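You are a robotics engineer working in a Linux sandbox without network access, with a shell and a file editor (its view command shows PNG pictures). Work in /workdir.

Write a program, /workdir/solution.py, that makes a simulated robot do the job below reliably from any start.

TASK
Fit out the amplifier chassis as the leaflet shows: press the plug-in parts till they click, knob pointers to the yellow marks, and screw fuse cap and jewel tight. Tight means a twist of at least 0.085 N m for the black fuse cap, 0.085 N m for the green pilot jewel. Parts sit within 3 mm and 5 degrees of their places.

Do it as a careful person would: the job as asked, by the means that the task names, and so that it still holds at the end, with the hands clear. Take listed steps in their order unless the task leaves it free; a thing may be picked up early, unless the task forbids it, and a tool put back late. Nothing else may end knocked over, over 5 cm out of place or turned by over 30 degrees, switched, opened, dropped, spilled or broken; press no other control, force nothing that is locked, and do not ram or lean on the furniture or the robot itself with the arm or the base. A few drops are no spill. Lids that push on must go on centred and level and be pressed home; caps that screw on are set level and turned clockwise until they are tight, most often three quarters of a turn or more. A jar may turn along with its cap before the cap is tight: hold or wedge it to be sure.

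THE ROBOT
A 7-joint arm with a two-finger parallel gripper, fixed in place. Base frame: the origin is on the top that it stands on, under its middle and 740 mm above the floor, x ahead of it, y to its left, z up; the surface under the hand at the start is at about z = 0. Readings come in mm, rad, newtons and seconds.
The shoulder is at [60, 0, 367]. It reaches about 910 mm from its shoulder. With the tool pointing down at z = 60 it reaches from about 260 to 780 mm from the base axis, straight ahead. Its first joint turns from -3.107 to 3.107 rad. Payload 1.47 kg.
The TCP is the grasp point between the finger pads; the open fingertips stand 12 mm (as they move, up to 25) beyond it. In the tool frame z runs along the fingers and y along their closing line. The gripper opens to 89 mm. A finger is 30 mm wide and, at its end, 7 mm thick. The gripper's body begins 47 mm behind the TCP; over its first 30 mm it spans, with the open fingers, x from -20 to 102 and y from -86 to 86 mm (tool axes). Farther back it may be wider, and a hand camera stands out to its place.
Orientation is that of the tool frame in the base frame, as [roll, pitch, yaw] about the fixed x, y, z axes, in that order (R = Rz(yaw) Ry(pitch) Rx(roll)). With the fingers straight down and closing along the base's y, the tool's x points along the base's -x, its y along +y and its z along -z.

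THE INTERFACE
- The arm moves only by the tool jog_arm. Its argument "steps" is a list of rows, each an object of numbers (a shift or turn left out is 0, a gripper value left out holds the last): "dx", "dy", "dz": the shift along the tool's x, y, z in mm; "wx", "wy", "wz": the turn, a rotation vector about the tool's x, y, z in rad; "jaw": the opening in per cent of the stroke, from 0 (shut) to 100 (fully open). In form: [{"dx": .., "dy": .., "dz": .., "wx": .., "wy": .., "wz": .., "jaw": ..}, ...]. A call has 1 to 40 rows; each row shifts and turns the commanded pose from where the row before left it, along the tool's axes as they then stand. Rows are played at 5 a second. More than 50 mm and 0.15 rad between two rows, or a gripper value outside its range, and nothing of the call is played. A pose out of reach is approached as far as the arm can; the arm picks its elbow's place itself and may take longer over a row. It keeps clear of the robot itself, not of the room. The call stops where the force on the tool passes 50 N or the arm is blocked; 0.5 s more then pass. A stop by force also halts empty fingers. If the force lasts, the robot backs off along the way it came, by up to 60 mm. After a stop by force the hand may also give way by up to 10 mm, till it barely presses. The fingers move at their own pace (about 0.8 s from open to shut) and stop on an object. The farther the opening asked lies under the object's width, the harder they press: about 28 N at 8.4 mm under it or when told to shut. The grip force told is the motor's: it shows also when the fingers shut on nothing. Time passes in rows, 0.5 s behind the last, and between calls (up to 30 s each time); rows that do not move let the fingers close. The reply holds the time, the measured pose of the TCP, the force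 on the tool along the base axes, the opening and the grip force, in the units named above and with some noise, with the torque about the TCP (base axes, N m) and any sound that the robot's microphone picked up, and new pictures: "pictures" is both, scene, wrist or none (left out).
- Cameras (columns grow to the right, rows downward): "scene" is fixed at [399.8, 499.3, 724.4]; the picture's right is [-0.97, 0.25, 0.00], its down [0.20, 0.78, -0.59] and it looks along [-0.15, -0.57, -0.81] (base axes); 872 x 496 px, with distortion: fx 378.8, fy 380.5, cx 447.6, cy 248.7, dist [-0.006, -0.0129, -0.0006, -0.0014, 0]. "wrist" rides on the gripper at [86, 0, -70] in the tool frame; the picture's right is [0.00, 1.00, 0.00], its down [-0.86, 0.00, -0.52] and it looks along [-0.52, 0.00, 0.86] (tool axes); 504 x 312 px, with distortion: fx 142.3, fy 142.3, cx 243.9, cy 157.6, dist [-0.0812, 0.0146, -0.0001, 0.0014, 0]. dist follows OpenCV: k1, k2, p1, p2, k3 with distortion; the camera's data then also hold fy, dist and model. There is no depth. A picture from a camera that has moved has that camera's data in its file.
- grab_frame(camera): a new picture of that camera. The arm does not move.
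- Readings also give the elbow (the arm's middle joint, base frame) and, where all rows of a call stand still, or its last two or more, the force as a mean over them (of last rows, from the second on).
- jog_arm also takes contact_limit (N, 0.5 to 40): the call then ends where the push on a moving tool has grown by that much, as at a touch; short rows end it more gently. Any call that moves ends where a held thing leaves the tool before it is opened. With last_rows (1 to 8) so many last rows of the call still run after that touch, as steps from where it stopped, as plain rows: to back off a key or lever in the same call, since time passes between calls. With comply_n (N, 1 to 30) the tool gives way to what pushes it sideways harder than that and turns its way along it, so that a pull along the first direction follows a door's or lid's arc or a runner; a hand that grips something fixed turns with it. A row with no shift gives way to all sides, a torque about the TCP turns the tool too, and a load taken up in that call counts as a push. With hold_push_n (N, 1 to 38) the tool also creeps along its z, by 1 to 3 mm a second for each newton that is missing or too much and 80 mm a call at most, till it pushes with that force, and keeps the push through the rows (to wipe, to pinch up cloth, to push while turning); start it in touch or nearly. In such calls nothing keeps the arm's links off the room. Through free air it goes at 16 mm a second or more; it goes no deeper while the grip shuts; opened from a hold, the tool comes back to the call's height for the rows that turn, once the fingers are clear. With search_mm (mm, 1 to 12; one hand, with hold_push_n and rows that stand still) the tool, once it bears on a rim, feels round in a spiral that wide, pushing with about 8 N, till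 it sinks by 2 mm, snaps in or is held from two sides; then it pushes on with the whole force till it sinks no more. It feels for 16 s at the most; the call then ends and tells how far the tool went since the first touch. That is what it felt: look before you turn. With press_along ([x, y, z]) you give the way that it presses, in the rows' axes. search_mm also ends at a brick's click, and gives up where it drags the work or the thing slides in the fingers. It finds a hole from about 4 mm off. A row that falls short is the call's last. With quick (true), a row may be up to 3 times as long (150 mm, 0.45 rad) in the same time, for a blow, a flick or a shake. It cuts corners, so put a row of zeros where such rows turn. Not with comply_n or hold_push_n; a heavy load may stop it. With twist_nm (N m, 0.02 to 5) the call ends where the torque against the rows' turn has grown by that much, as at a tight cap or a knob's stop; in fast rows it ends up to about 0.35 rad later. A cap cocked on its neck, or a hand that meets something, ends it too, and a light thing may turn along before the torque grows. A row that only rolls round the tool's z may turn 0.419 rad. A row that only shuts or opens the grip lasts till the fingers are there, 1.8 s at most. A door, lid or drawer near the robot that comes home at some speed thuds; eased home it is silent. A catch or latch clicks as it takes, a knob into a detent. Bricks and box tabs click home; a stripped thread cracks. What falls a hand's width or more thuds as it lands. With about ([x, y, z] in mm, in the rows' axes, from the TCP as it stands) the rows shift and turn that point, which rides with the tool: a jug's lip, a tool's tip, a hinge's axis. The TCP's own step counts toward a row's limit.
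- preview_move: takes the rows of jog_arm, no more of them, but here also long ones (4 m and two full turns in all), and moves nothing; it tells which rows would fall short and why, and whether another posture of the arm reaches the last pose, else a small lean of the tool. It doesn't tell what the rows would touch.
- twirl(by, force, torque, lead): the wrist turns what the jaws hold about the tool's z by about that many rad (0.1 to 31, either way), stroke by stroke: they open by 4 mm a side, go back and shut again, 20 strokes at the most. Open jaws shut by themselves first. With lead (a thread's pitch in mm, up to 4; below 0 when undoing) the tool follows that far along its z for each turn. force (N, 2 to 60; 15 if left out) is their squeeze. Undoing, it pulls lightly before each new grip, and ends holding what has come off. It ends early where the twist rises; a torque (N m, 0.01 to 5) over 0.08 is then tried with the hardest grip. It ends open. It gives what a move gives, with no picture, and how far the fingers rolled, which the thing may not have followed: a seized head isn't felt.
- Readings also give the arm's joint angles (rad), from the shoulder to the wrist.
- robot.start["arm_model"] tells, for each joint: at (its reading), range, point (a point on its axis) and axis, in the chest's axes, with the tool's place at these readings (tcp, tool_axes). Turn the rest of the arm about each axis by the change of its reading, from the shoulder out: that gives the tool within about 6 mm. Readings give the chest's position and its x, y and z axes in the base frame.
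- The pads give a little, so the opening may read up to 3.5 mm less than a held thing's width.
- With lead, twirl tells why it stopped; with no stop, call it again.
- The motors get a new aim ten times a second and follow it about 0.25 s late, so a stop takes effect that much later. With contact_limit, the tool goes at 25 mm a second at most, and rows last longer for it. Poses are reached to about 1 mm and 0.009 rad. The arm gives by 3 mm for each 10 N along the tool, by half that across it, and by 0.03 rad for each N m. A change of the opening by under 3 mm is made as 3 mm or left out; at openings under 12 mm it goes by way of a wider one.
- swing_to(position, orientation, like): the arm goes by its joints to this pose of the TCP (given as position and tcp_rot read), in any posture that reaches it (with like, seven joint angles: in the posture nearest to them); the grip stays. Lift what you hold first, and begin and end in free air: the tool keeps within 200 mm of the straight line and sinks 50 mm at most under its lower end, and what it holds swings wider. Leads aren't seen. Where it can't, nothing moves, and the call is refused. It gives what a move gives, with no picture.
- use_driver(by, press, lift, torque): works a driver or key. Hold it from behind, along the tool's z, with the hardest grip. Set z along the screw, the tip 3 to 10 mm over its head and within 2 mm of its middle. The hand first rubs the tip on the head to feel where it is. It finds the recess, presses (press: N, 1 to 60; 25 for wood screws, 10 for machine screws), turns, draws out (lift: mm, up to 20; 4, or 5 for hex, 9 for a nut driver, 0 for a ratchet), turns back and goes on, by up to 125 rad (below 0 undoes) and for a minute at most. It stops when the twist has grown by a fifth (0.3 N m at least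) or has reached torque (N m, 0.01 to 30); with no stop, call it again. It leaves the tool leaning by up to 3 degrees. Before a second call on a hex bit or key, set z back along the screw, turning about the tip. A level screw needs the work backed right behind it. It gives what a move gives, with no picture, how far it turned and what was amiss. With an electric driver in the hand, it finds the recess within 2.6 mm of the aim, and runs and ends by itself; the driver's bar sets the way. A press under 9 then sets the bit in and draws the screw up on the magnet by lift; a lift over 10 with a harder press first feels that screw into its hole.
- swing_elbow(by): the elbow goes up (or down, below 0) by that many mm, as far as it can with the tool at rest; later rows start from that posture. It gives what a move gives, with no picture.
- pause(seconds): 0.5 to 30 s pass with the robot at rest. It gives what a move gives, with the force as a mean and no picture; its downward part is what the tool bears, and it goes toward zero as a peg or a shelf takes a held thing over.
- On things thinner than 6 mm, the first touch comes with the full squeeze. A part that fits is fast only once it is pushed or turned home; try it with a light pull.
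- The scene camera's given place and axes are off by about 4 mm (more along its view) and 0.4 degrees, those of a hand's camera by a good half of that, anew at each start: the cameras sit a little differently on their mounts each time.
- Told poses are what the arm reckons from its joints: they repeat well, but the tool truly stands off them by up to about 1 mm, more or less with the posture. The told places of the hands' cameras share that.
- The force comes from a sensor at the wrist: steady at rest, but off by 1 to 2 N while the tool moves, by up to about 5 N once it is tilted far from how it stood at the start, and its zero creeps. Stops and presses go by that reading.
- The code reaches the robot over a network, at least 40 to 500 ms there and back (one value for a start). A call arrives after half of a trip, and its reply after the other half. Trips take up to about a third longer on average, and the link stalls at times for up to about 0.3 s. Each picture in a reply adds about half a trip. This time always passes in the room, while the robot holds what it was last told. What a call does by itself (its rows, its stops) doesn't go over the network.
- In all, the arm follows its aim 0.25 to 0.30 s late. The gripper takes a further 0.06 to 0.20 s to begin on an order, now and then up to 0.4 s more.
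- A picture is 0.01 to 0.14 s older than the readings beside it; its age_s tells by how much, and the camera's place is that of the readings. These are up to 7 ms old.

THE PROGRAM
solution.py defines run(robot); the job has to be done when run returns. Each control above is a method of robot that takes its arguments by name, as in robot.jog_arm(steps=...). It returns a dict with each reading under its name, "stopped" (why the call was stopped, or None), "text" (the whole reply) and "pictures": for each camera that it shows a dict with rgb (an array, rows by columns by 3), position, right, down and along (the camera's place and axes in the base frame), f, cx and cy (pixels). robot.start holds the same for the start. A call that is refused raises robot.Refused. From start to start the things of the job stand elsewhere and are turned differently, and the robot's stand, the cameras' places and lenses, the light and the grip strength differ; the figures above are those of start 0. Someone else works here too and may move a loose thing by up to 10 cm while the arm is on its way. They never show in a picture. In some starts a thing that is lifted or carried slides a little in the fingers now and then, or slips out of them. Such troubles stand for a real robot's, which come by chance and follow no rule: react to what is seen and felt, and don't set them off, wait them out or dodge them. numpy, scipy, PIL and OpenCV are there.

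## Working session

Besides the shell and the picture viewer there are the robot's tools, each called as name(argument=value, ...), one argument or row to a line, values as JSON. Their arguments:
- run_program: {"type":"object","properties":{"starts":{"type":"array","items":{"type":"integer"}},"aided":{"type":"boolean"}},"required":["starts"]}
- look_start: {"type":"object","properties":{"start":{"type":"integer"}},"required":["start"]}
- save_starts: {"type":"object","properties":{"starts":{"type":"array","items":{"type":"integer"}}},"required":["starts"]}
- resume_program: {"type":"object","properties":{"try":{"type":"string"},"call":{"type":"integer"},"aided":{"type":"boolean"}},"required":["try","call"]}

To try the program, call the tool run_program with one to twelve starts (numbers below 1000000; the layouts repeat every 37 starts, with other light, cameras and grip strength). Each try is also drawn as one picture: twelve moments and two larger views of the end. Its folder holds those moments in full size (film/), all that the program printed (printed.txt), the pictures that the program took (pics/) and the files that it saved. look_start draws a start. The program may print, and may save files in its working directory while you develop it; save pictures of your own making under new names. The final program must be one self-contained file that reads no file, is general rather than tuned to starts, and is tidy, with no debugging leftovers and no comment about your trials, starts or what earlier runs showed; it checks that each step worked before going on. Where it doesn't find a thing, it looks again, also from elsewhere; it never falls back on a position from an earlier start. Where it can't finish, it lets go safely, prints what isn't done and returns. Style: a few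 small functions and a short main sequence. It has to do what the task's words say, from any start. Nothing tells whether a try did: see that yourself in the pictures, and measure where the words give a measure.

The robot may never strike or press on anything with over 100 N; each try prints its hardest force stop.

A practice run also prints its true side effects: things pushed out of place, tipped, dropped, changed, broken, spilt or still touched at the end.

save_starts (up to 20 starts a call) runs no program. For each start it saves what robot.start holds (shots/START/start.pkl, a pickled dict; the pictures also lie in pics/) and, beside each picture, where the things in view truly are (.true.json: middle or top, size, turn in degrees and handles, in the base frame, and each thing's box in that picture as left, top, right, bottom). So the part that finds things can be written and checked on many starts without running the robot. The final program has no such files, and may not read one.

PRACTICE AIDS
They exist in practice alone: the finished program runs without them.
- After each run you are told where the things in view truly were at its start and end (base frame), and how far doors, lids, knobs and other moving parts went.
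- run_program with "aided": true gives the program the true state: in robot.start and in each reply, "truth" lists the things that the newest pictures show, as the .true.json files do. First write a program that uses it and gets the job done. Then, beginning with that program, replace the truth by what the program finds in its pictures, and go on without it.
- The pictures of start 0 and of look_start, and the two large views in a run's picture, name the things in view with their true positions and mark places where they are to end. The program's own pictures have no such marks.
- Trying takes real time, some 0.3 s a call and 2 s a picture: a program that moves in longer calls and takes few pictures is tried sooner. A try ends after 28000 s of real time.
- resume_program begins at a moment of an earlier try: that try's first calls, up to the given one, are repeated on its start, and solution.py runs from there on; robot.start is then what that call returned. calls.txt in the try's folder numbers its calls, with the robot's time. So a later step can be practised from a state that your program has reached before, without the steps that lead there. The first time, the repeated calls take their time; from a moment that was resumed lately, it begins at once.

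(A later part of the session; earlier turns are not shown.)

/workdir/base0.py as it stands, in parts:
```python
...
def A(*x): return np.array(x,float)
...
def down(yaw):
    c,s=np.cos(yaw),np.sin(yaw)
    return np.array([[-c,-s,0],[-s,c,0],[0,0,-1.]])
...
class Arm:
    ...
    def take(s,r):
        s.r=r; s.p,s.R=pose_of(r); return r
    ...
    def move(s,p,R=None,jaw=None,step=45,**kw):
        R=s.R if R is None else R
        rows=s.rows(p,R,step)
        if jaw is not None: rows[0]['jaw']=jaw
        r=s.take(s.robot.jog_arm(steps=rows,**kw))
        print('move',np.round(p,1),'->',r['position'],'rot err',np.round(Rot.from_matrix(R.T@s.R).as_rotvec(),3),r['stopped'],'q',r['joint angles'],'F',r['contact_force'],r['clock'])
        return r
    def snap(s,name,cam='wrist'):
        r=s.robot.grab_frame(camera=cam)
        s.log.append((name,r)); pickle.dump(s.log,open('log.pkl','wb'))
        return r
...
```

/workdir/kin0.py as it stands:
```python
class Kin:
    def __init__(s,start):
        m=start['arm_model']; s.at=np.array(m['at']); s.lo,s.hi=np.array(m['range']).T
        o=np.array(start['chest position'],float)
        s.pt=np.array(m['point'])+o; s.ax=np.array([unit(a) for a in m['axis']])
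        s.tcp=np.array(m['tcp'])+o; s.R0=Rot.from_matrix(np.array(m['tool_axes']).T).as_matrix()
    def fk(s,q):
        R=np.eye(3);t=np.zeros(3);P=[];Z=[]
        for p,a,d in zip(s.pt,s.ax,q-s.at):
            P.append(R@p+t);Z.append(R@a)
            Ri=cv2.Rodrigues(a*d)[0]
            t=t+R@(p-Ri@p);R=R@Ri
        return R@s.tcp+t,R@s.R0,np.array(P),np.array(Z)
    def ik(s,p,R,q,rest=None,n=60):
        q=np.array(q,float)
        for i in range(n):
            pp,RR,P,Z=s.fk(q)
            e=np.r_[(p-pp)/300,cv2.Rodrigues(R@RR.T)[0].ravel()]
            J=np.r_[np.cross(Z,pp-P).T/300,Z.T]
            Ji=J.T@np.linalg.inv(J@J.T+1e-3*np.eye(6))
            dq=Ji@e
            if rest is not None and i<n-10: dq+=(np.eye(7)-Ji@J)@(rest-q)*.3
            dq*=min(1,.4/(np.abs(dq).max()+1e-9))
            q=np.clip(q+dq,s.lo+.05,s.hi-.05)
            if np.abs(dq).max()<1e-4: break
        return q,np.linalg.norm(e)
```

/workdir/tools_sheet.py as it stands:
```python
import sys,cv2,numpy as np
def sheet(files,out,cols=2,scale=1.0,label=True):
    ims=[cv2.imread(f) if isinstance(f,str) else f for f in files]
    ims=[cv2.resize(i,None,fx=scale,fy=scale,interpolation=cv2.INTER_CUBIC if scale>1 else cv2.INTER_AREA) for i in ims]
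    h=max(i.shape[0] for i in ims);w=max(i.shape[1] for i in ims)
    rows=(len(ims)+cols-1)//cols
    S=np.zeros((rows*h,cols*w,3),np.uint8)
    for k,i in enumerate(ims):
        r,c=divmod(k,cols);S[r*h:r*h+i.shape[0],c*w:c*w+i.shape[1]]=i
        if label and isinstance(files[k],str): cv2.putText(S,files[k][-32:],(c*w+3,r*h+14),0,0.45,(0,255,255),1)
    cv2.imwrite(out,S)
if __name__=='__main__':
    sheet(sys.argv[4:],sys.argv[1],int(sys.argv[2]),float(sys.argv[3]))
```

run_program(
  starts=[6],
  aided=true,
)

```text
start 6: the program ran to its end; ended at 54 s after 63 calls; force stops 0; side effects: none; picture: runs/006_start6/film.png
truly, at the start (base frame, mm): amplifier chassis middle [312.0, 175.0, 51.0], turned -87.0 degrees; blue filter capacitor middle [308.0, -56.0, 49.0], turned -33.0 degrees; blue filter capacitor middle [240.0, -281.0, 31.0], turned 150.0 degrees; white cartridge fuse middle [197.0, -73.0, 21.0], turned -90.0 degrees; black-based output valve middle [382.0, -73.0, 53.0], turned -90.0 degrees; black-based output valve middle [382.0, -130.0, 53.0], turned -90.0 degrees; brown-based rectifier valve middle [320.0, -272.0, 18.0], turned -113.0 degrees; preamp valve middle [449.0, 465.0, 11.0], turned 29.0 degrees; screening can middle [476.0, 641.0, 14.0], turned 26.0 degrees; preamp valve middle [318.0, 490.0, 41.0], turned -90.0 degrees; screening can middle [382.0, 490.0, 50.0], turned -90.0 degrees; preamp valve middle [318.0, 433.0, 41.0], turned -90.0 degrees; screening can middle [382.0, 433.0, 50.0], turned -90.0 degrees; cream pointer knob middle [257.0, 547.0, 28.0], turned -55.0 degrees; cream pointer knob middle [215.0, 489.0, 28.0], turned -47.0 degrees; cream pointer knob middle [125.0, 554.0, 10.0],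 turned -72.0 degrees
truly, at the end (base frame, mm): amplifier chassis middle [312.0, 175.0, 51.0], turned -87.0 degrees; blue filter capacitor middle [308.0, -56.0, 49.0], turned -33.0 degrees; blue filter capacitor middle [240.0, -281.0, 31.0], turned 150.0 degrees; white cartridge fuse middle [197.0, -73.0, 21.0], turned -90.0 degrees; black-based output valve middle [382.0, -73.0, 53.0], turned -90.0 degrees; black-based output valve middle [382.0, -130.0, 53.0], turned -90.0 degrees; brown-based rectifier valve middle [320.0, -272.0, 18.0], turned -113.0 degrees; preamp valve middle [449.0, 465.0, 11.0], turned 29.0 degrees; screening can middle [476.0, 641.0, 14.0], turned 26.0 degrees; preamp valve middle [318.0, 490.0, 41.0], turned -90.0 degrees; screening can middle [382.0, 490.0, 50.0], turned -90.0 degrees; preamp valve middle [318.0, 433.0, 41.0], turned -90.0 degrees; screening can middle [382.0, 433.0, 50.0], turned -90.0 degrees; cream pointer knob middle [257.0, 547.0, 28.0], turned -55.0 degrees; cream pointer knob middle [215.0, 489.0, 28.0], turned -47.0 degrees; cream pointer knob middle [125.0, 554.0, 10.0], turned -72.0 degrees
61] F [0.0, -0.2, 0.2] 35.4
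move [400. 480. 110.] -> [344.8, 217.0, 298.3] rot err [-0.048  0.027  1.407] None q [2.784, -2.012, -0.766, 2.271, -1.391, 2.501, -3.06] F [0.1, -0.1, 0.2] 36.6
move [430.  640.  298.3] -> [344.0, 220.6, 299.0] rot err [-0.047  0.027  1.398] None q [2.806, -2.018, -0.756, 2.264, -1.4, 2.513, -3.06] F [0.1, -0.1, 0.1] 38.0
move [430. 640.  40.] -> [343.5, 222.8, 299.0] rot err [-0.047  0.027  1.398] None q [2.81, -2.014, -0.759, 2.26, -1.401, 2.508, -3.056] F [0.2, -0.3, 0.1] 39.0
move [430. 640. 299.] -> [343.0, 225.5, 298.8] rot err [-0.056  0.03   1.389] None q [2.831, -2.018, -0.754, 2.25, -1.405, 2.522, -3.056] F [0.0, -0.1, 0.0] 40.3
move [430. 640. 200.] -> [342.9, 228.6, 298.8] rot err [-0.054  0.031  1.381] None q [2.838, -2.012, -0.757, 2.244, -1.408, 2.519, -3.063] F [0.2, -0.1, 0.2] 41.3
move [ 200.  -130.   298.8] -> [339.7, 225.3, 299.8] rot err [-0.054  0.031  1.372] None q [2.831, -2.014, -0.754, 2.257, -1.395, 2.52, -3.061] F [0.0, -0.1, 0.1] 42.7
move [ 200. -130.  200.] -> [338.5, 223.5, 299.8] rot err [-0.054  0.031  1.372] None q [2.827, -2.016, -0.752, 2.262, -1.388, 2.52, -3.056] F [0.0, 0.1, 0.3] 43.7
move [ 160.  -130.   299.8] -> [335.6, 220.2, 300.7] rot err [-0.054  0.031  1.359] None q [2.82, -2.016, -0.749, 2.272, -1.374, 2.524, -3.061] F [-0.1, -0.1, 0.1] 45.1
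move [ 160. -130.   65.] -> [333.7, 218.3, 299.2] rot err [-0.064  0.036  1.351] None q [2.819, -2.016, -0.754, 2.274, -1.365, 2.527, -3.061] F [-0.1, -0.1, 0.1] 46.1
move [ 220.  -130.   299.2] -> [331.7, 215.8, 300.4] rot err [-0.063  0.037  1.342] None q [2.813, -2.016, -0.75, 2.283, -1.354, 2.529, -3.063] F [0.0, 0.0, 0.2] 47.4
move [ 220. -130.  100.] -> [329.9, 213.8, 300.5] rot err [-0.063  0.037  1.342] None q [2.808, -2.018, -0.749, 2.29, -1.346, 2.529, -3.058] F [-0.1, 0.0, 0.3] 48.5
move [ 320.  -130.   300.5] -> [328.4, 213.1, 300.3] rot err [-0.065  0.036  1.333] None q [2.808, -2.019, -0.749, 2.293, -1.342, 2.529, -3.061] F [-0.1, 0.1, 0.2] 49.8
move [ 320. -130.  125.] -> [328.1, 212.2, 300.3] rot err [-0.065  0.036  1.333] None q [2.805, -2.019, -0.749, 2.297, -1.34, 2.531, -3.061] F [0.0, 0.1, 0.2] 50.8
move [ 260.  -272.   300.3] -> [327.4, 209.2, 301.1] rot err [-0.063  0.037  1.333] None q [2.8, -2.019, -0.744, 2.3, -1.33, 2.532, -3.058] F [0.1, 0.1, 0.1] 52.2
move [ 260. -272.   90.] -> [325.6, 207.1, 300.3] rot err [-0.071  0.04   1.325] None q [2.796, -2.019, -0.747, 2.304, -1.321, 2.536, -3.06] F [-0.2, 0.0, 0.1] 53.2
```

```bash
cd /workdir; cat > kin1.py <<'E'
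def wrap(a): return (a+np.pi)%(2*np.pi)-np.pi
class Arm2(Arm):
    def __init__(s,robot):
        super().__init__(robot); s.k=Kin(robot.start)
    def posture(s,p,R):
        az=np.arctan2(p[1],p[0]-60)
        yaw=np.arctan2(-R[0,1],R[1,1])
        q0=A(az,0,0,2.2,0,.9,np.clip(wrap(az-yaw+np.pi),-2.9,2.9))
        q,e=s.k.ik(np.asarray(p,float),R,q0,rest=q0)
        return q,e
    def go(s,p,R,**kw):
        p=np.asarray(p,float)
        q1,e=s.posture(p,R); q0=np.array(s.r['joint angles'])
        if e>.01: print('unreachable',p,e,q1)
        n=int(max(1,np.ceil(np.linalg.norm(p-s.p)/40),np.ceil(np.abs(q1-q0).sum()/.13)))
        Rs=[s.k.fk(q0+(q1-q0)*t)[1] for t in np.linspace(0,1,200)]
        ang=sum(np.linalg.norm(Rot.from_matrix(a.T@b).as_rotvec()) for a,b in zip(Rs,Rs[1:]))
        n=int(max(1,np.ceil(np.linalg.norm(p-s.p)/40),np.ceil(ang/.12)))
        rows=[];pc,Rc=s.p,s.R
        for i in range(1,n+1):
            pn=s.p+(p-s.p)*i/n; Rn=R if i==n else s.k.fk(q0+(q1-q0)*i/n)[1]
            rows.append(dict(zip(('dx','dy','dz','wx','wy','wz'),map(float,np.r_[Rc.T@(pn-pc),Rot.from_matrix(Rc.T@Rn).as_rotvec()])))); pc,Rc=pn,Rn
        for i in range(0,n,40): r=s.take(s.robot.jog_arm(steps=rows[i:i+40],**kw))
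        print('go',np.round(p,1),'->',r['position'],'rot err',np.round(Rot.from_matrix(R.T@s.R).as_rotvec(),3),r['stopped'],'q',r['joint angles'],q1.round(2),r['clock'])
        return r
E
cat > exp1.py <<'E'
def run(robot):
    a=Arm2(robot)
    t0=time.time()
    a.move(A(400,175,330),down(0))
    def look(x,y,z,yaw=np.pi,name='x'):
        R=down(yaw)
        a.go(A(a.p[0],a.p[1],max(z,a.p[2],130)),a.R)
        a.go(A(x,y,max(z,a.p[2])),R)
        a.go(A(x,y,z),R); a.snap(name)
    for y in (310,210,110,30):
        look(215,y,90)
    for y in (30,110,210,310):
        look(280,y,125)
    look(260,470,110)
    look(350,470,110)
    look(200,470,110)
    look(130,500,60)
    look(400,480,110)
    look(430,640,40)
    look(250,300,200)
    look(260,-130,200)
    look(160,-130,65)
    look(220,-130,100)
    look(320,-130,125)
    look(260,-272,90)
    print(time.time()-t0)
E
cat base0.py kin0.py kin1.py exp1.py > solution.py
```

```text
(no output)
```

run_program(
  starts=[6],
  aided=true,
)

```text
start 6: the program crashed; ended at 24 s after 15 calls; force stops 0; side effects: none; picture: runs/007_start6/film.png
truly, at the start (base frame, mm): amplifier chassis middle [312.0, 175.0, 51.0], turned -87.0 degrees; blue filter capacitor middle [308.0, -56.0, 49.0], turned -33.0 degrees; blue filter capacitor middle [240.0, -281.0, 31.0], turned 150.0 degrees; white cartridge fuse middle [197.0, -73.0, 21.0], turned -90.0 degrees; black-based output valve middle [382.0, -73.0, 53.0], turned -90.0 degrees; black-based output valve middle [382.0, -130.0, 53.0], turned -90.0 degrees; brown-based rectifier valve middle [320.0, -272.0, 18.0], turned -113.0 degrees; preamp valve middle [449.0, 465.0, 11.0], turned 29.0 degrees; screening can middle [476.0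, 641.0, 14.0], turned 26.0 degrees; preamp valve middle [318.0, 490.0, 41.0], turned -90.0 degrees; screening can middle [382.0, 490.0, 50.0], turned -90.0 degrees; preamp valve middle [318.0, 433.0, 41.0], turned -90.0 degrees; screening can middle [382.0, 433.0, 50.0], turned -90.0 degrees; cream pointer knob middle [257.0, 547.0, 28.0], turned -55.0 degrees; cream pointer knob middle [215.0, 489.0, 28.0], turned -47.0 degrees; cream pointer knob middle [125.0, 554.0, 10.0], turned -72.0 degrees
truly, at the end (base frame, mm): amplifier chassis middle [312.0, 175.0, 51.0], turned -87.0 degrees; blue filter capacitor middle [308.0, -56.0, 49.0], turned -33.0 degrees; white cartridge fuse middle [197.0, -73.0, 21.0], turned -90.0 degrees; black-based output valve middle [382.0, -73.0, 53.0], turned -90.0 degrees; black-based output valve middle [382.0, -130.0, 53.0], turned -90.0 degrees; preamp valve middle [449.0, 465.0, 11.0], turned 29.0 degrees; screening can middle [476.0, 641.0, 14.0], turned 26.0 degrees; preamp valve middle [318.0, 490.0, 41.0], turned -90.0 degrees; screening can middle [382.0, 490.0, 50.0], turned -90.0 degrees; preamp valve middle [318.0, 433.0, 41.0], turned -90.0 degrees; screening can middle [382.0, 433.0, 50.0], turned -90.0 degrees; cream pointer knob middle [257.0, 547.0, 28.0], turned -55.0 degrees; cream pointer knob middle [215.0, 489.0, 28.0], turned -47.0 degrees; cream pointer knob middle [125.0, 554.0, 10.0], turned -72.0 degrees; cream pointer knob middle [126.0, 464.0, 10.0], turned 153.0 degrees; red link plug middle [257.0, -73.0, 24.0], turned -90.0 degrees
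-0.24 -0.    2.99 -0.    0.39  0.93] 14.2
go [215. 210.  90.] -> [215.2, 211.1, 90.4] rot err [-0.    -0.004 -0.007] None q [0.019, -0.017, 0.944, 2.972, 0.098, 0.182, 0.862] [ 0.93 -0.01 -0.    2.98  0.    0.18  0.93] 15.6
go [215.2 211.1 130. ] -> [214.9, 210.6, 130.0] rot err [ 0.002 -0.     0.   ] None q [0.244, -0.307, 0.845, 2.958, 0.557, 0.45, 0.55] [ 0.94 -0.23 -0.    2.98  0.01  0.39  0.92] 17.1
unreachable [215. 110. 130.] 0.28128606984842947 [ 6.16128853e-01 -6.37688264e-01 -8.63213253e-04  3.10905000e+00
 -9.59314585e-04  5.43528126e-01  6.16158464e-01]
go [215. 110. 130.] -> [215.1, 110.5, 130.4] rot err [0.002 0.002 0.002] None q [1.269, -0.846, -1.108, 3.145, -1.114, 0.843, 1.276] [ 0.62 -0.64 -0.    3.11 -0.    0.54  0.62] 20.4
unreachable [215. 110.  90.] 0.2588642053315555 [ 6.16113135e-01 -2.60864053e-01 -8.52429336e-04  3.10905000e+00
 -1.03139612e-03  1.79166497e-01  6.16222900e-01]
go [215. 110.  90.] -> [215.1, 109.7, 90.0] rot err [-0.002  0.003  0.005] None q [1.573, -0.672, -1.518, 3.087, -1.456, 0.677, 1.496] [ 0.62 -0.26 -0.    3.11 -0.    0.18  0.62] 22.0
unreachable [215.1 109.7 130. ] 0.28573701556562325 [ 6.14936387e-01 -6.42088253e-01  2.67434301e-03  3.10905000e+00
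 -2.74723774e-03  5.44401468e-01  6.24331929e-01]
go [215.1 109.7 130. ] -> [214.6, 109.8, 106.0] rot err [ 0.054  0.025 -0.001] None q [1.335, -0.777, -1.375, 3.154, -1.412, 0.717, 1.374] [ 0.61 -0.64  0.    3.11 -0.    0.54  0.62] 23.4
unreachable [215.  30. 106.] 0.7620025619677709 [ 1.89194620e-01 -1.97458000e+00 -5.66406177e-04  3.10905000e+00
 -5.66407033e-04  1.66053761e+00  1.89420257e-01]
Traceback (most recent call last):
  File "solution.py", line 107, in run
    look(215,y,90)
    ~~~~^^^^^^^^^^
  File "solution.py", line 104, in look
    a.go(A(x,y,max(z,a.p[2])),R)
    ~~~~^^^^^^^^^^^^^^^^^^^^^^^^
  File "solution.py", line 94, in go
    for i in range(0,n,40): r=s.take(s.robot.jog_arm(steps=rows[i:i+40],**kw))
                                     ~~~~~~~~~~~~~~~^^^^^^^^^^^^^^^^^^^^^^^^^
Refused: row 3 steps farther than a row can; nothing moved
```

```bash
cd /workdir; python3 - <<'E'
import pickle,cv2,numpy as np
from tools_sheet import sheet
L=pickle.load(open('runs/007_start6/log.pkl','rb'))
seen={}
for n,r in L:
    for t in r['truth']: seen[(t['name'],tuple(t['centre']))]=t
for k in sorted(seen):
    if not any(w in k[0] for w in('valve','knob','can','capac')) or 'block' in k[0]: print(seen[k])
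ims=[r['pictures']['wrist']['rgb'][0:230,70:420,::-1].copy() for n,r in L]
sheet([ims[i] for i in (0,1,2,3,4,6)],'v/a.png',2,2.6)
sheet([ims[i] for i in (8,9,10,11,12,13)],'v/b.png',2,2.6)
sheet([ims[i] for i in (16,17,18,19)],'v/c.png',2,2.6)
E
```

```text
{'name': 'amplifier chassis', 'centre': [312.0, 175.0, 51.0], 'size': [380.0, 200.0, 102.0], 'yaw': -87.0, 'tilt': 0, 'foot_top_z': [0.0, 102.0]}
{'name': 'white cartridge fuse', 'centre': [197.0, -73.0, 21.0], 'size': [6.0, 6.0, 32.0], 'yaw': -90.0, 'tilt': 0, 'foot_top_z': [5.0, 37.0]}Traceback (most recent call last):
  File "<stdin>", line 10, in <module>
IndexError: list index out of range
```

View /workdir/v/a.png

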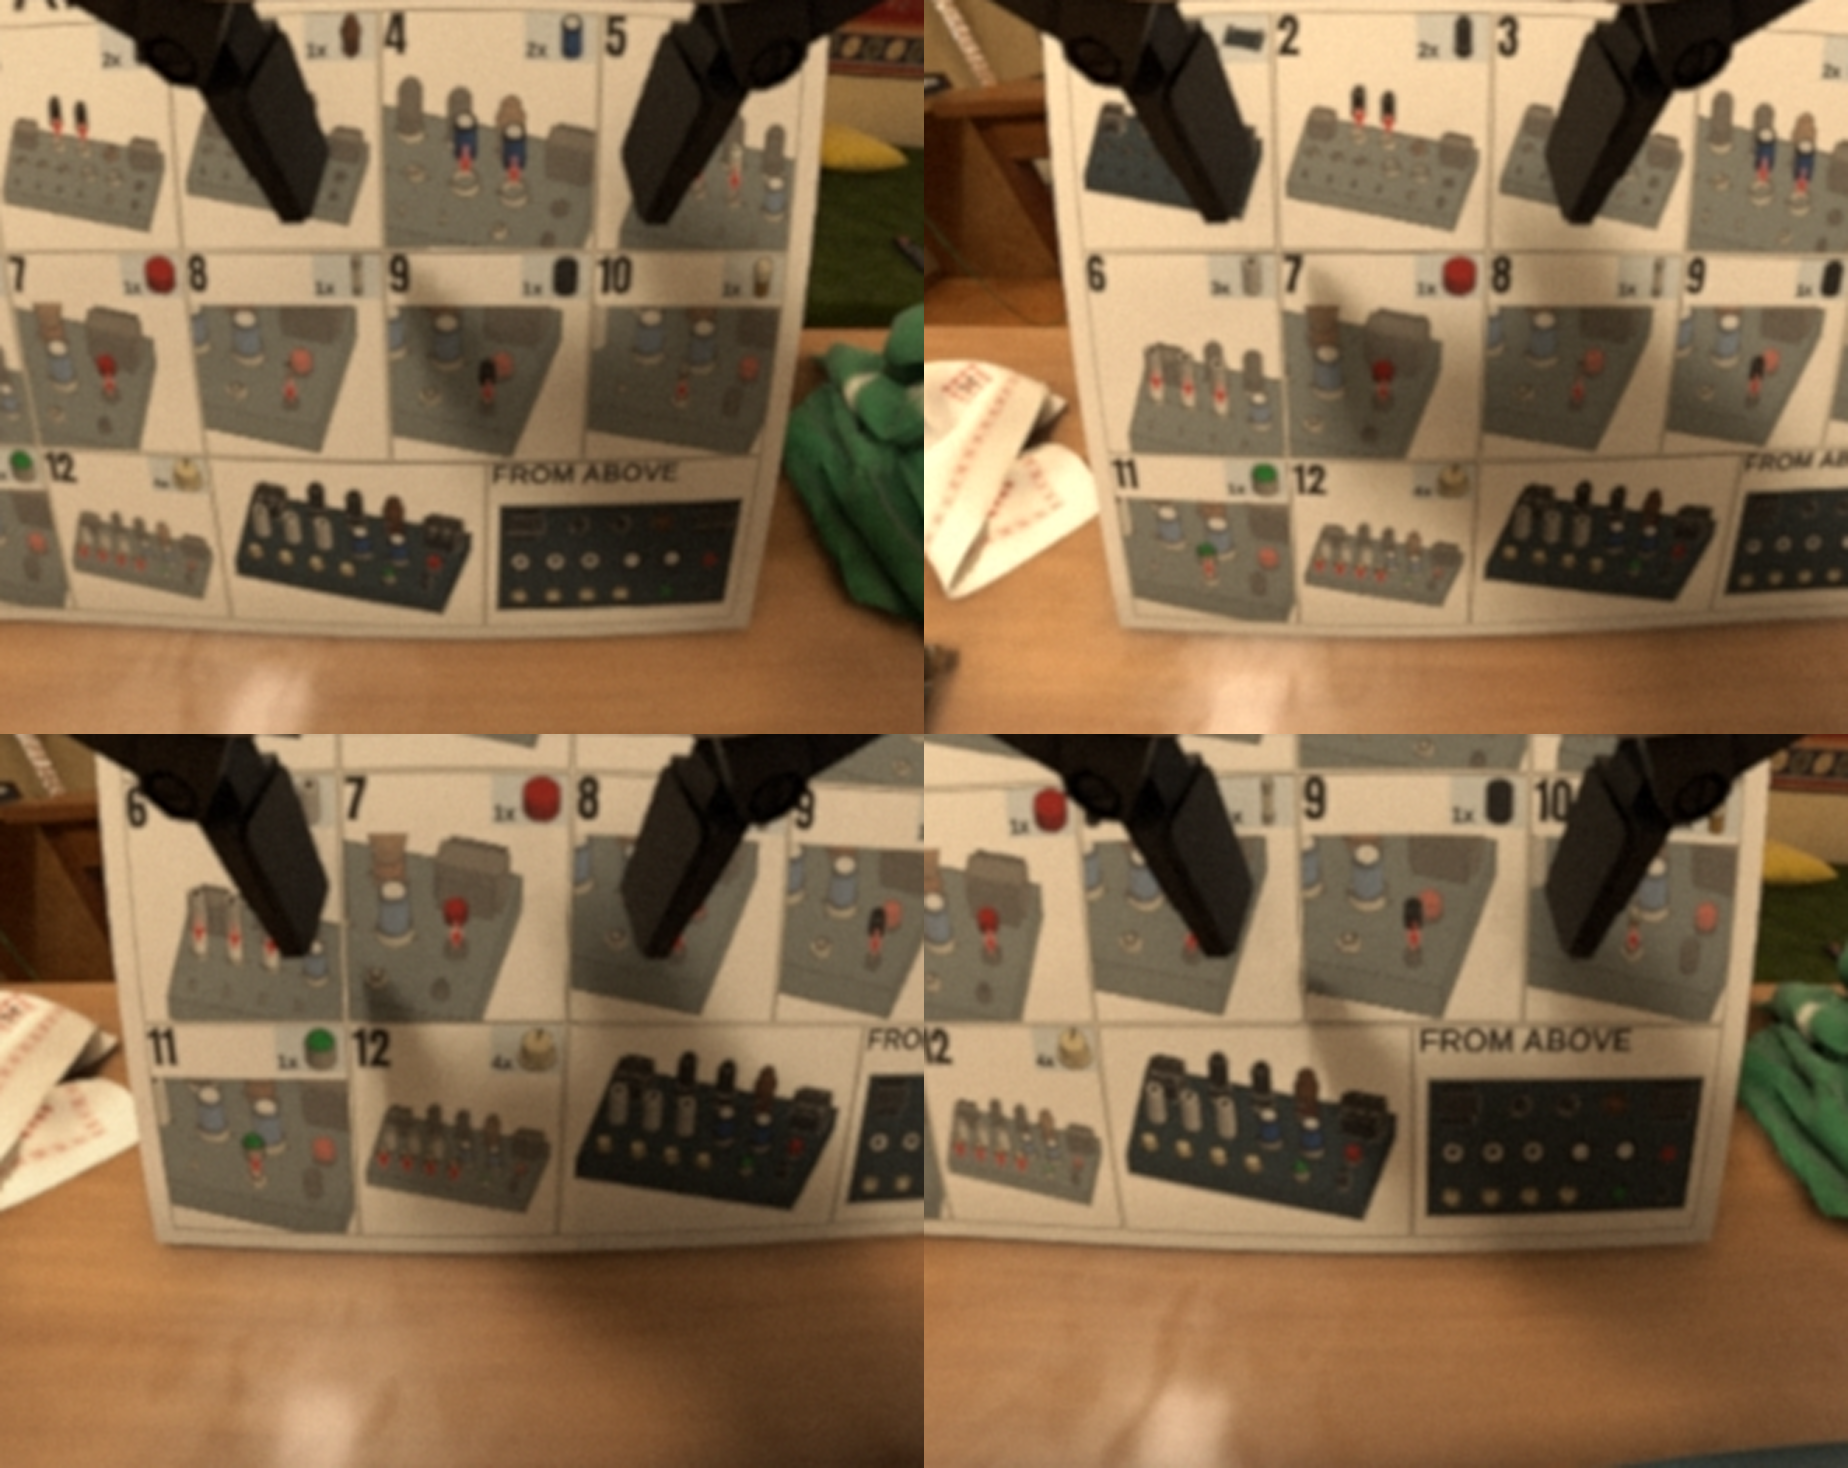

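```bash
cd /workdir; python3 - <<'E'
from lib0 import *
np.set_printoptions(precision=2,suppress=True,linewidth=170)
st=pickle.load(open('shots/6/start.pkl','rb'))
k=Kin(st)
k.lo[[0,6]]=-9;k.hi[[0,6]]=9
rng=np.random.default_rng(0)
for r,z in ((110,70),(155,30),(155,150),(200,150)):
    sols=[]
    for i in range(300):
        q0=rng.uniform(np.maximum(k.lo,-3),np.minimum(k.hi,3.1))
        q,e=k.ik(A(60+r,0,z),down(np.pi),q0)
        if e<2e-3:
            p,R,P,Z=k.fk(q); W=P[4]; phi=np.degrees(np.arctan2(W[1]-p[1],W[0]-p[0]))
            if phi>=0 and P[3][2]>300: sols.append((phi,q,P[3],W))
    print('r,z',r,z,len(sols))
    sols.sort(key=lambda s:s[0])
    for s in sols[::max(1,len(sols)//14)]: print('  phi %4.0f'%s[0],(s[1]+np.pi)%(2*np.pi)-np.pi,'elbow',s[2].round(),'W',s[3].round())
E
```

```text
r,z 110 70 15
  phi   13 [-0.01  0.11  0.09  2.96  3.   -0.07 -2.92] elbow [143.   5. 653.] W [244.  17. 317.]
  phi   13 [-0.01  0.11  0.09  2.96  3.   -0.07 -2.92] elbow [143.   5. 653.] W [244.  17. 317.]
  phi   13 [-0.01  0.11  0.09  2.96  3.   -0.07 -2.92] elbow [143.   5. 653.] W [244.  17. 317.]
  phi   13 [-0.01  0.11  0.09  2.96  3.   -0.07 -2.92] elbow [143.   5. 653.] W [244.  17. 317.]
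  phi   13 [-0.01  0.11  0.09  2.96  3.   -0.07 -2.92] elbow [143.   5. 653.] W [244.  17. 317.]
  phi   13 [-0.01  0.11  0.09  2.96  3.   -0.07 -2.92] elbow [143.   5. 653.] W [244.  17. 317.]
  phi   13 [-0.01  0.11  0.09  2.96  3.   -0.07 -2.92] elbow [143.   5. 653.] W [244.  17. 317.]
  phi   13 [-0.01  0.11  0.09  2.96  3.   -0.07 -2.92] elbow [143.   5. 653.] W [244.  17. 317.]
  phi   34 [-0.01  0.1   0.25  2.99  2.78 -0.07 -2.55] elbow [139.  12. 654.] W [233.  42. 317.]
  phi   43 [-0.01  0.09  0.31  3.    2.68 -0.06 -2.39] elbow [136.  15. 654.] W [226.  52. 317.]
  phi   48 [-0.02  0.08  0.34  3.01  2.63 -0.06 -2.3 ] elbow [134.  17. 655.] W [221.  57. 317.]
  phi   66 [-0.01  0.06  0.45  3.05  2.44 -0.04 -2.  ] elbow [125.  23. 657.] W [201.  69. 317.]
  phi   67 [ 3.14 -0.06 -2.68  3.06  2.42 -0.04 -1.97] elbow [124.  23. 657.] W [200.  70. 317.]
  phi   74 [ 0.02  0.05  0.48  3.08  2.34 -0.03 -1.84] elbow [120.  26. 658.] W [190.  73. 317.]
  phi   78 [-0.01  0.04  0.53  3.09  2.31 -0.03 -1.79] elbow [117.  26. 658.] W [186.  74. 317.]
r,z 155 30 59
  phi   12 [ 0.07  0.38 -0.    2.78  3.    0.01 -2.94] elbow [216.  11. 620.] W [289.  15. 277.]
  phi   12 [ 0.07  0.38 -0.    2.78  3.    0.01 -2.94] elbow [216.  11. 620.] W [289.  15. 277.]
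  phi   25 [ 0.16  0.37 -0.02  2.79  2.85  0.02 -2.7 ] elbow [213.  24. 621.] W [284.  32. 277.]
  phi   65 [ 0.58  0.36 -0.21  2.87  2.39  0.11 -2.02] elbow [192.  74. 624.] W [248.  69. 277.]
  phi   71 [-2.45 -0.36  2.85  2.89  2.33  0.14 -1.91] elbow [185.  85. 623.] W [240.  72. 277.]
  phi   93 [-1.36  1.7   1.04  2.97  1.03 -1.61 -1.51] elbow [ 164. -271.  304.] W [211.  76. 277.]
  phi   93 [ 1.78 -1.7  -2.1   2.97  1.03 -1.61 -1.51] elbow [ 164. -271.  304.] W [211.  76. 277.]
  phi   93 [-1.36  1.7   1.04  2.97  1.03 -1.61 -1.51] elbow [ 164. -271.  304.] W [211.  76. 277.]
  phi   97 [ 1.84 -1.59 -2.09  2.98  1.06 -1.51 -1.45] elbow [ 180. -270.  335.] W [206.  75. 277.]
  phi  105 [-1.19  1.36  1.07  3.01  1.1  -1.3  -1.31] elbow [ 211. -254.  404.] W [195.  73. 277.]
  phi  112 [ 2.06 -1.15 -2.08  3.03  1.11 -1.1  -1.19] elbow [ 231. -223.  464.] W [186.  70. 277.]
  phi  119 [ 1.99  0.96 -1.03  3.06  2.06  0.92 -1.06] elbow [ -4. 251. 514.] W [178.  66. 277.]
  phi  122 [ 2.21 -0.89 -2.13  3.07  1.06 -0.85 -1.01] elbow [ 242. -169.  531.] W [174.  64. 277.]
  phi  125 [-0.9   0.84  1.    3.08  1.05 -0.81 -0.97] elbow [ 242. -158.  541.] W [172.  62. 277.]
  phi  131 [ 2.25  1.28 -0.97  3.1   2.16  1.26 -0.86] elbow [-87. 253. 423.] W [166.  58. 277.]
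r,z 155 150 21
  phi   21 [-2.4   0.21  2.53  2.84  2.88 -0.5  -2.78] elbow [ 65. -36. 662.] W [286.  27. 397.]
  phi   27 [-2.25  0.25  2.41  2.84  2.8  -0.51 -2.67] elbow [ 66. -48. 661.] W [283.  35. 397.]
  phi   36 [ 1.05 -0.3  -0.84  2.86  2.7  -0.53 -2.52] elbow [ 68. -64. 658.] W [277.  44. 397.]
  phi   51 [ 1.27 -0.41 -0.98  2.89  2.5  -0.59 -2.25] elbow [  74. -100.  647.] W [263.  59. 397.]
  phi   82 [ 1.61 -0.88 -1.19  2.99  2.05 -0.95 -1.7 ] elbow [ 117. -212.  568.] W [225.  75. 397.]
  phi   90 [ 1.7  -1.14 -1.27  3.02  1.92 -1.18 -1.57] elbow [ 143. -251.  504.] W [215.  76. 397.]
  phi   90 [-1.44  1.14  1.87  3.02  1.92 -1.18 -1.57] elbow [ 143. -251.  504.] W [215.  76. 397.]
  phi   94 [ 1.74 -1.31 -1.32  3.03  1.85 -1.33 -1.51] elbow [ 158. -266.  457.] W [210.  76. 397.]
  phi   97 [ 1.78 -1.52 -1.37  3.05  1.77 -1.54 -1.45] elbow [ 172. -274.  393.] W [206.  75. 397.]
  phi   98 [-1.35  1.58  1.75  3.05  1.75 -1.6  -1.43] elbow [ 176. -274.  373.] W [205.  75. 397.]
  phi   98 [ 1.8  -1.59 -1.39  3.05  1.75 -1.61 -1.43] elbow [ 176. -274.  370.] W [205.  75. 397.]
  phi   98 [-1.34  1.59  1.75  3.05  1.75 -1.61 -1.43] elbow [ 176. -274.  370.] W [205.  75. 397.]
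  phi   98 [-1.34  1.59  1.75  3.05  1.75 -1.61 -1.43] elbow [ 176. -274.  370.] W [205.  75. 397.]
  phi   98 [-1.34  1.59  1.75  3.05  1.75 -1.61 -1.43] elbow [ 176. -274.  370.] W [205.  75. 397.]
  phi   98 [-1.34  1.59  1.75  3.05  1.75 -1.61 -1.43] elbow [ 176. -274.  370.] W [205.  75. 397.]
  phi   98 [-1.34  1.59  1.75  3.05  1.75 -1.61 -1.43] elbow [ 176. -274.  370.] W [205.  75. 397.]
  phi   98 [-1.34  1.59  1.75  3.05  1.75 -1.61 -1.43] elbow [ 176. -274.  370.] W [205.  75. 397.]
  phi   98 [-1.34  1.59  1.75  3.05  1.75 -1.61 -1.43] elbow [ 176. -274.  370.] W [205.  75. 397.]
  phi   98 [-1.34  1.59  1.75  3.05  1.75 -1.61 -1.43] elbow [ 176. -274.  370.] W [205.  75. 397.]
  phi   98 [-1.34  1.59  1.75  3.05  1.75 -1.61 -1.43] elbow [ 176. -274.  370.] W [205.  75. 397.]
  phi   98 [-1.34  1.59  1.75  3.05  1.75 -1.61 -1.43] elbow [ 176. -274.  370.] W [205.  75. 397.]
r,z 200 150 43
  phi   18 [ 1.39 -0.12 -1.29  2.68  2.9  -0.51 -2.83] elbow [106. -30. 660.] W [332.  23. 397.]
  phi   41 [ 1.55 -0.3  -1.34  2.72  2.57 -0.57 -2.42] elbow [110. -76. 650.] W [317.  50. 397.]
  phi   66 [ 1.66 -0.6  -1.34  2.79  2.21 -0.75 -1.99] elbow [ 125. -149.  616.] W [291.  69. 397.]
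  phi   82 [-1.39  0.99  1.77  2.85  1.94 -1.07 -1.71] elbow [ 154. -225.  537.] W [271.  75. 397.]
  phi   87 [ 1.8  -1.24 -1.4   2.87  1.82 -1.3  -1.62] elbow [ 172. -255.  470.] W [264.  76. 397.]
  phi   91 [ 1.85 -1.57 -1.43  2.89  1.71 -1.61 -1.55] elbow [ 189. -268.  374.] W [258.  76. 397.]
  phi   91 [-1.3   1.57  1.71  2.89  1.71 -1.61 -1.55] elbow [ 189. -268.  374.] W [258.  76. 397.]
  phi   91 [-1.3   1.57  1.71  2.89  1.71 -1.61 -1.55] elbow [ 189. -268.  374.] W [258.  76. 397.]
  phi   91 [-1.3   1.57  1.71  2.89  1.71 -1.61 -1.55] elbow [ 189. -268.  374.] W [258.  76. 397.]
  phi   91 [ 1.85 -1.57 -1.43  2.89  1.71 -1.61 -1.55] elbow [ 189. -268.  374.] W [258.  76. 397.]
  phi  130 [ 2.18  1.68 -1.73  3.05  1.42  1.7  -0.88] elbow [-64. 270. 342.] W [211.  58. 397.]
  phi  131 [ 2.21  1.52 -1.77  3.06  1.37  1.54 -0.85] elbow [-73. 266. 391.] W [210.  57. 397.]
  phi  133 [-0.88 -1.34  1.3   3.07  1.29  1.36 -0.81] elbow [-80. 250. 448.] W [208.  55. 397.]
  phi  135 [-0.86 -1.26  1.27  3.07  1.25  1.28 -0.79] elbow [-82. 241. 470.] W [207.  54. 397.]
  phi  140 [ 2.38  1.04 -2.    3.09  1.12  1.06 -0.71] elbow [-84. 201. 533.] W [202.  49. 397.]
```

View /workdir/shots/35/pics/000_scene.png

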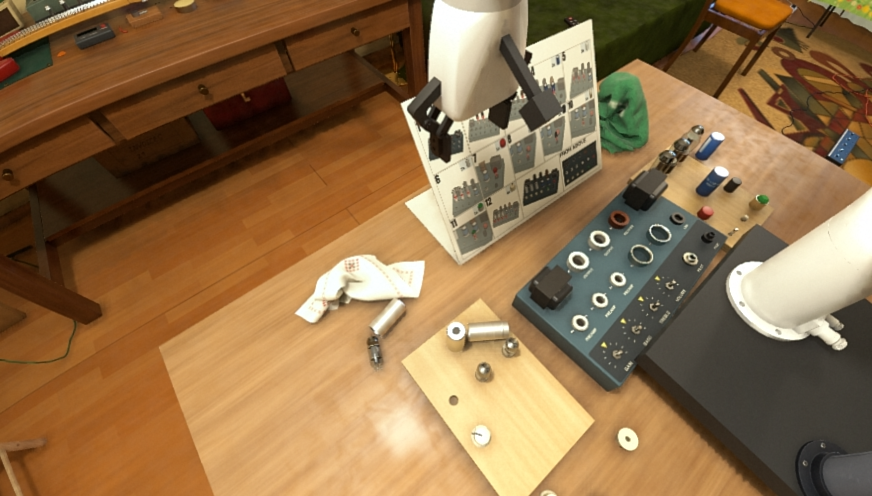

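```bash
cd /workdir; cat > cam0.py <<'E'
class View:
    def __init__(s,pic):
        s.rgb=pic['rgb']; s.c=np.array(pic['position'],float)
        s.R=Rot.from_matrix(np.array([pic['right'],pic['down'],pic['along']]).T).as_matrix()
        s.f=A(pic['f'],pic.get('fy',pic['f'])); s.pp=A(pic['cx'],pic['cy']); s.k=np.array(pic['dist'],float)
    def project(s,P):
        Q=(np.asarray(P,float)-s.c)@s.R
        z=np.maximum(Q[...,2],1e-3); x=Q[...,0]/z; y=Q[...,1]/z; r2=x*x+y*y; k1,k2,p1,p2,k3=s.k
        r2=np.minimum(r2,6 if s.f[0]<200 else 2.5)
        g=1+r2*(k1+r2*(k2+r2*k3))
        return np.stack([x*g+2*p1*x*y+p2*(r2+2*x*x),y*g+p1*(r2+2*y*y)+2*p2*x*y],-1)*s.f+s.pp
    def rays(s,uv):
        uv=np.asarray(uv,float)
        K=np.array([[s.f[0],0,s.pp[0]],[0,s.f[1],s.pp[1]],[0,0,1]])
        n=cv2.undistortPointsIter(uv.reshape(-1,1,2),K,s.k,None,None,(cv2.TERM_CRITERIA_COUNT,30,0)).reshape(uv.shape)
        d=np.concatenate([n,np.ones(uv.shape[:-1]+(1,))],-1)@s.R.T
        return d/np.linalg.norm(d,axis=-1,keepdims=True)
    def on_plane(s,uv,z):
        d=s.rays(uv); return s.c+d*((z-s.c[2])/d[...,2])[...,None]
    def sample(s,P,img=None,interp=cv2.INTER_CUBIC):
        uv=s.project(P).astype(np.float32)
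        return cv2.remap(s.rgb if img is None else img,uv[...,0],uv[...,1],interp)
def plane_grid(o,ex,ey,xs,ys):
    return np.asarray(o,float)+xs[None,:,None]*np.asarray(ex,float)+ys[:,None,None]*np.asarray(ey,float)
E
cat base0.py kin0.py kin1.py cam0.py > lib0.py; python3 - <<'E'
from lib0 import *
from tools_sheet import sheet
ims=[]
for z in (100,60):
  for s in (0,2,4,6,35):
    v=View(pickle.load(open(f'shots/{s}/start.pkl','rb'))['pictures']['scene'])
    im=v.sample(plane_grid((0,0,z),(1,0,0),(0,1,0),np.arange(-200,200,1.1),np.arange(200,-200,-1.1)))[...,::-1].copy()
    im=(255*(im/255)**.6).astype(np.uint8)
    for t in range(-150,200,50):
        c=int((t+200)/1.1); im[c,::4]=(0,255,0); im[::4,c]=(0,255,0)
    ims.append(im)
sheet(ims,'v/a.png',5,1)
E
```

```text
(no output)
```

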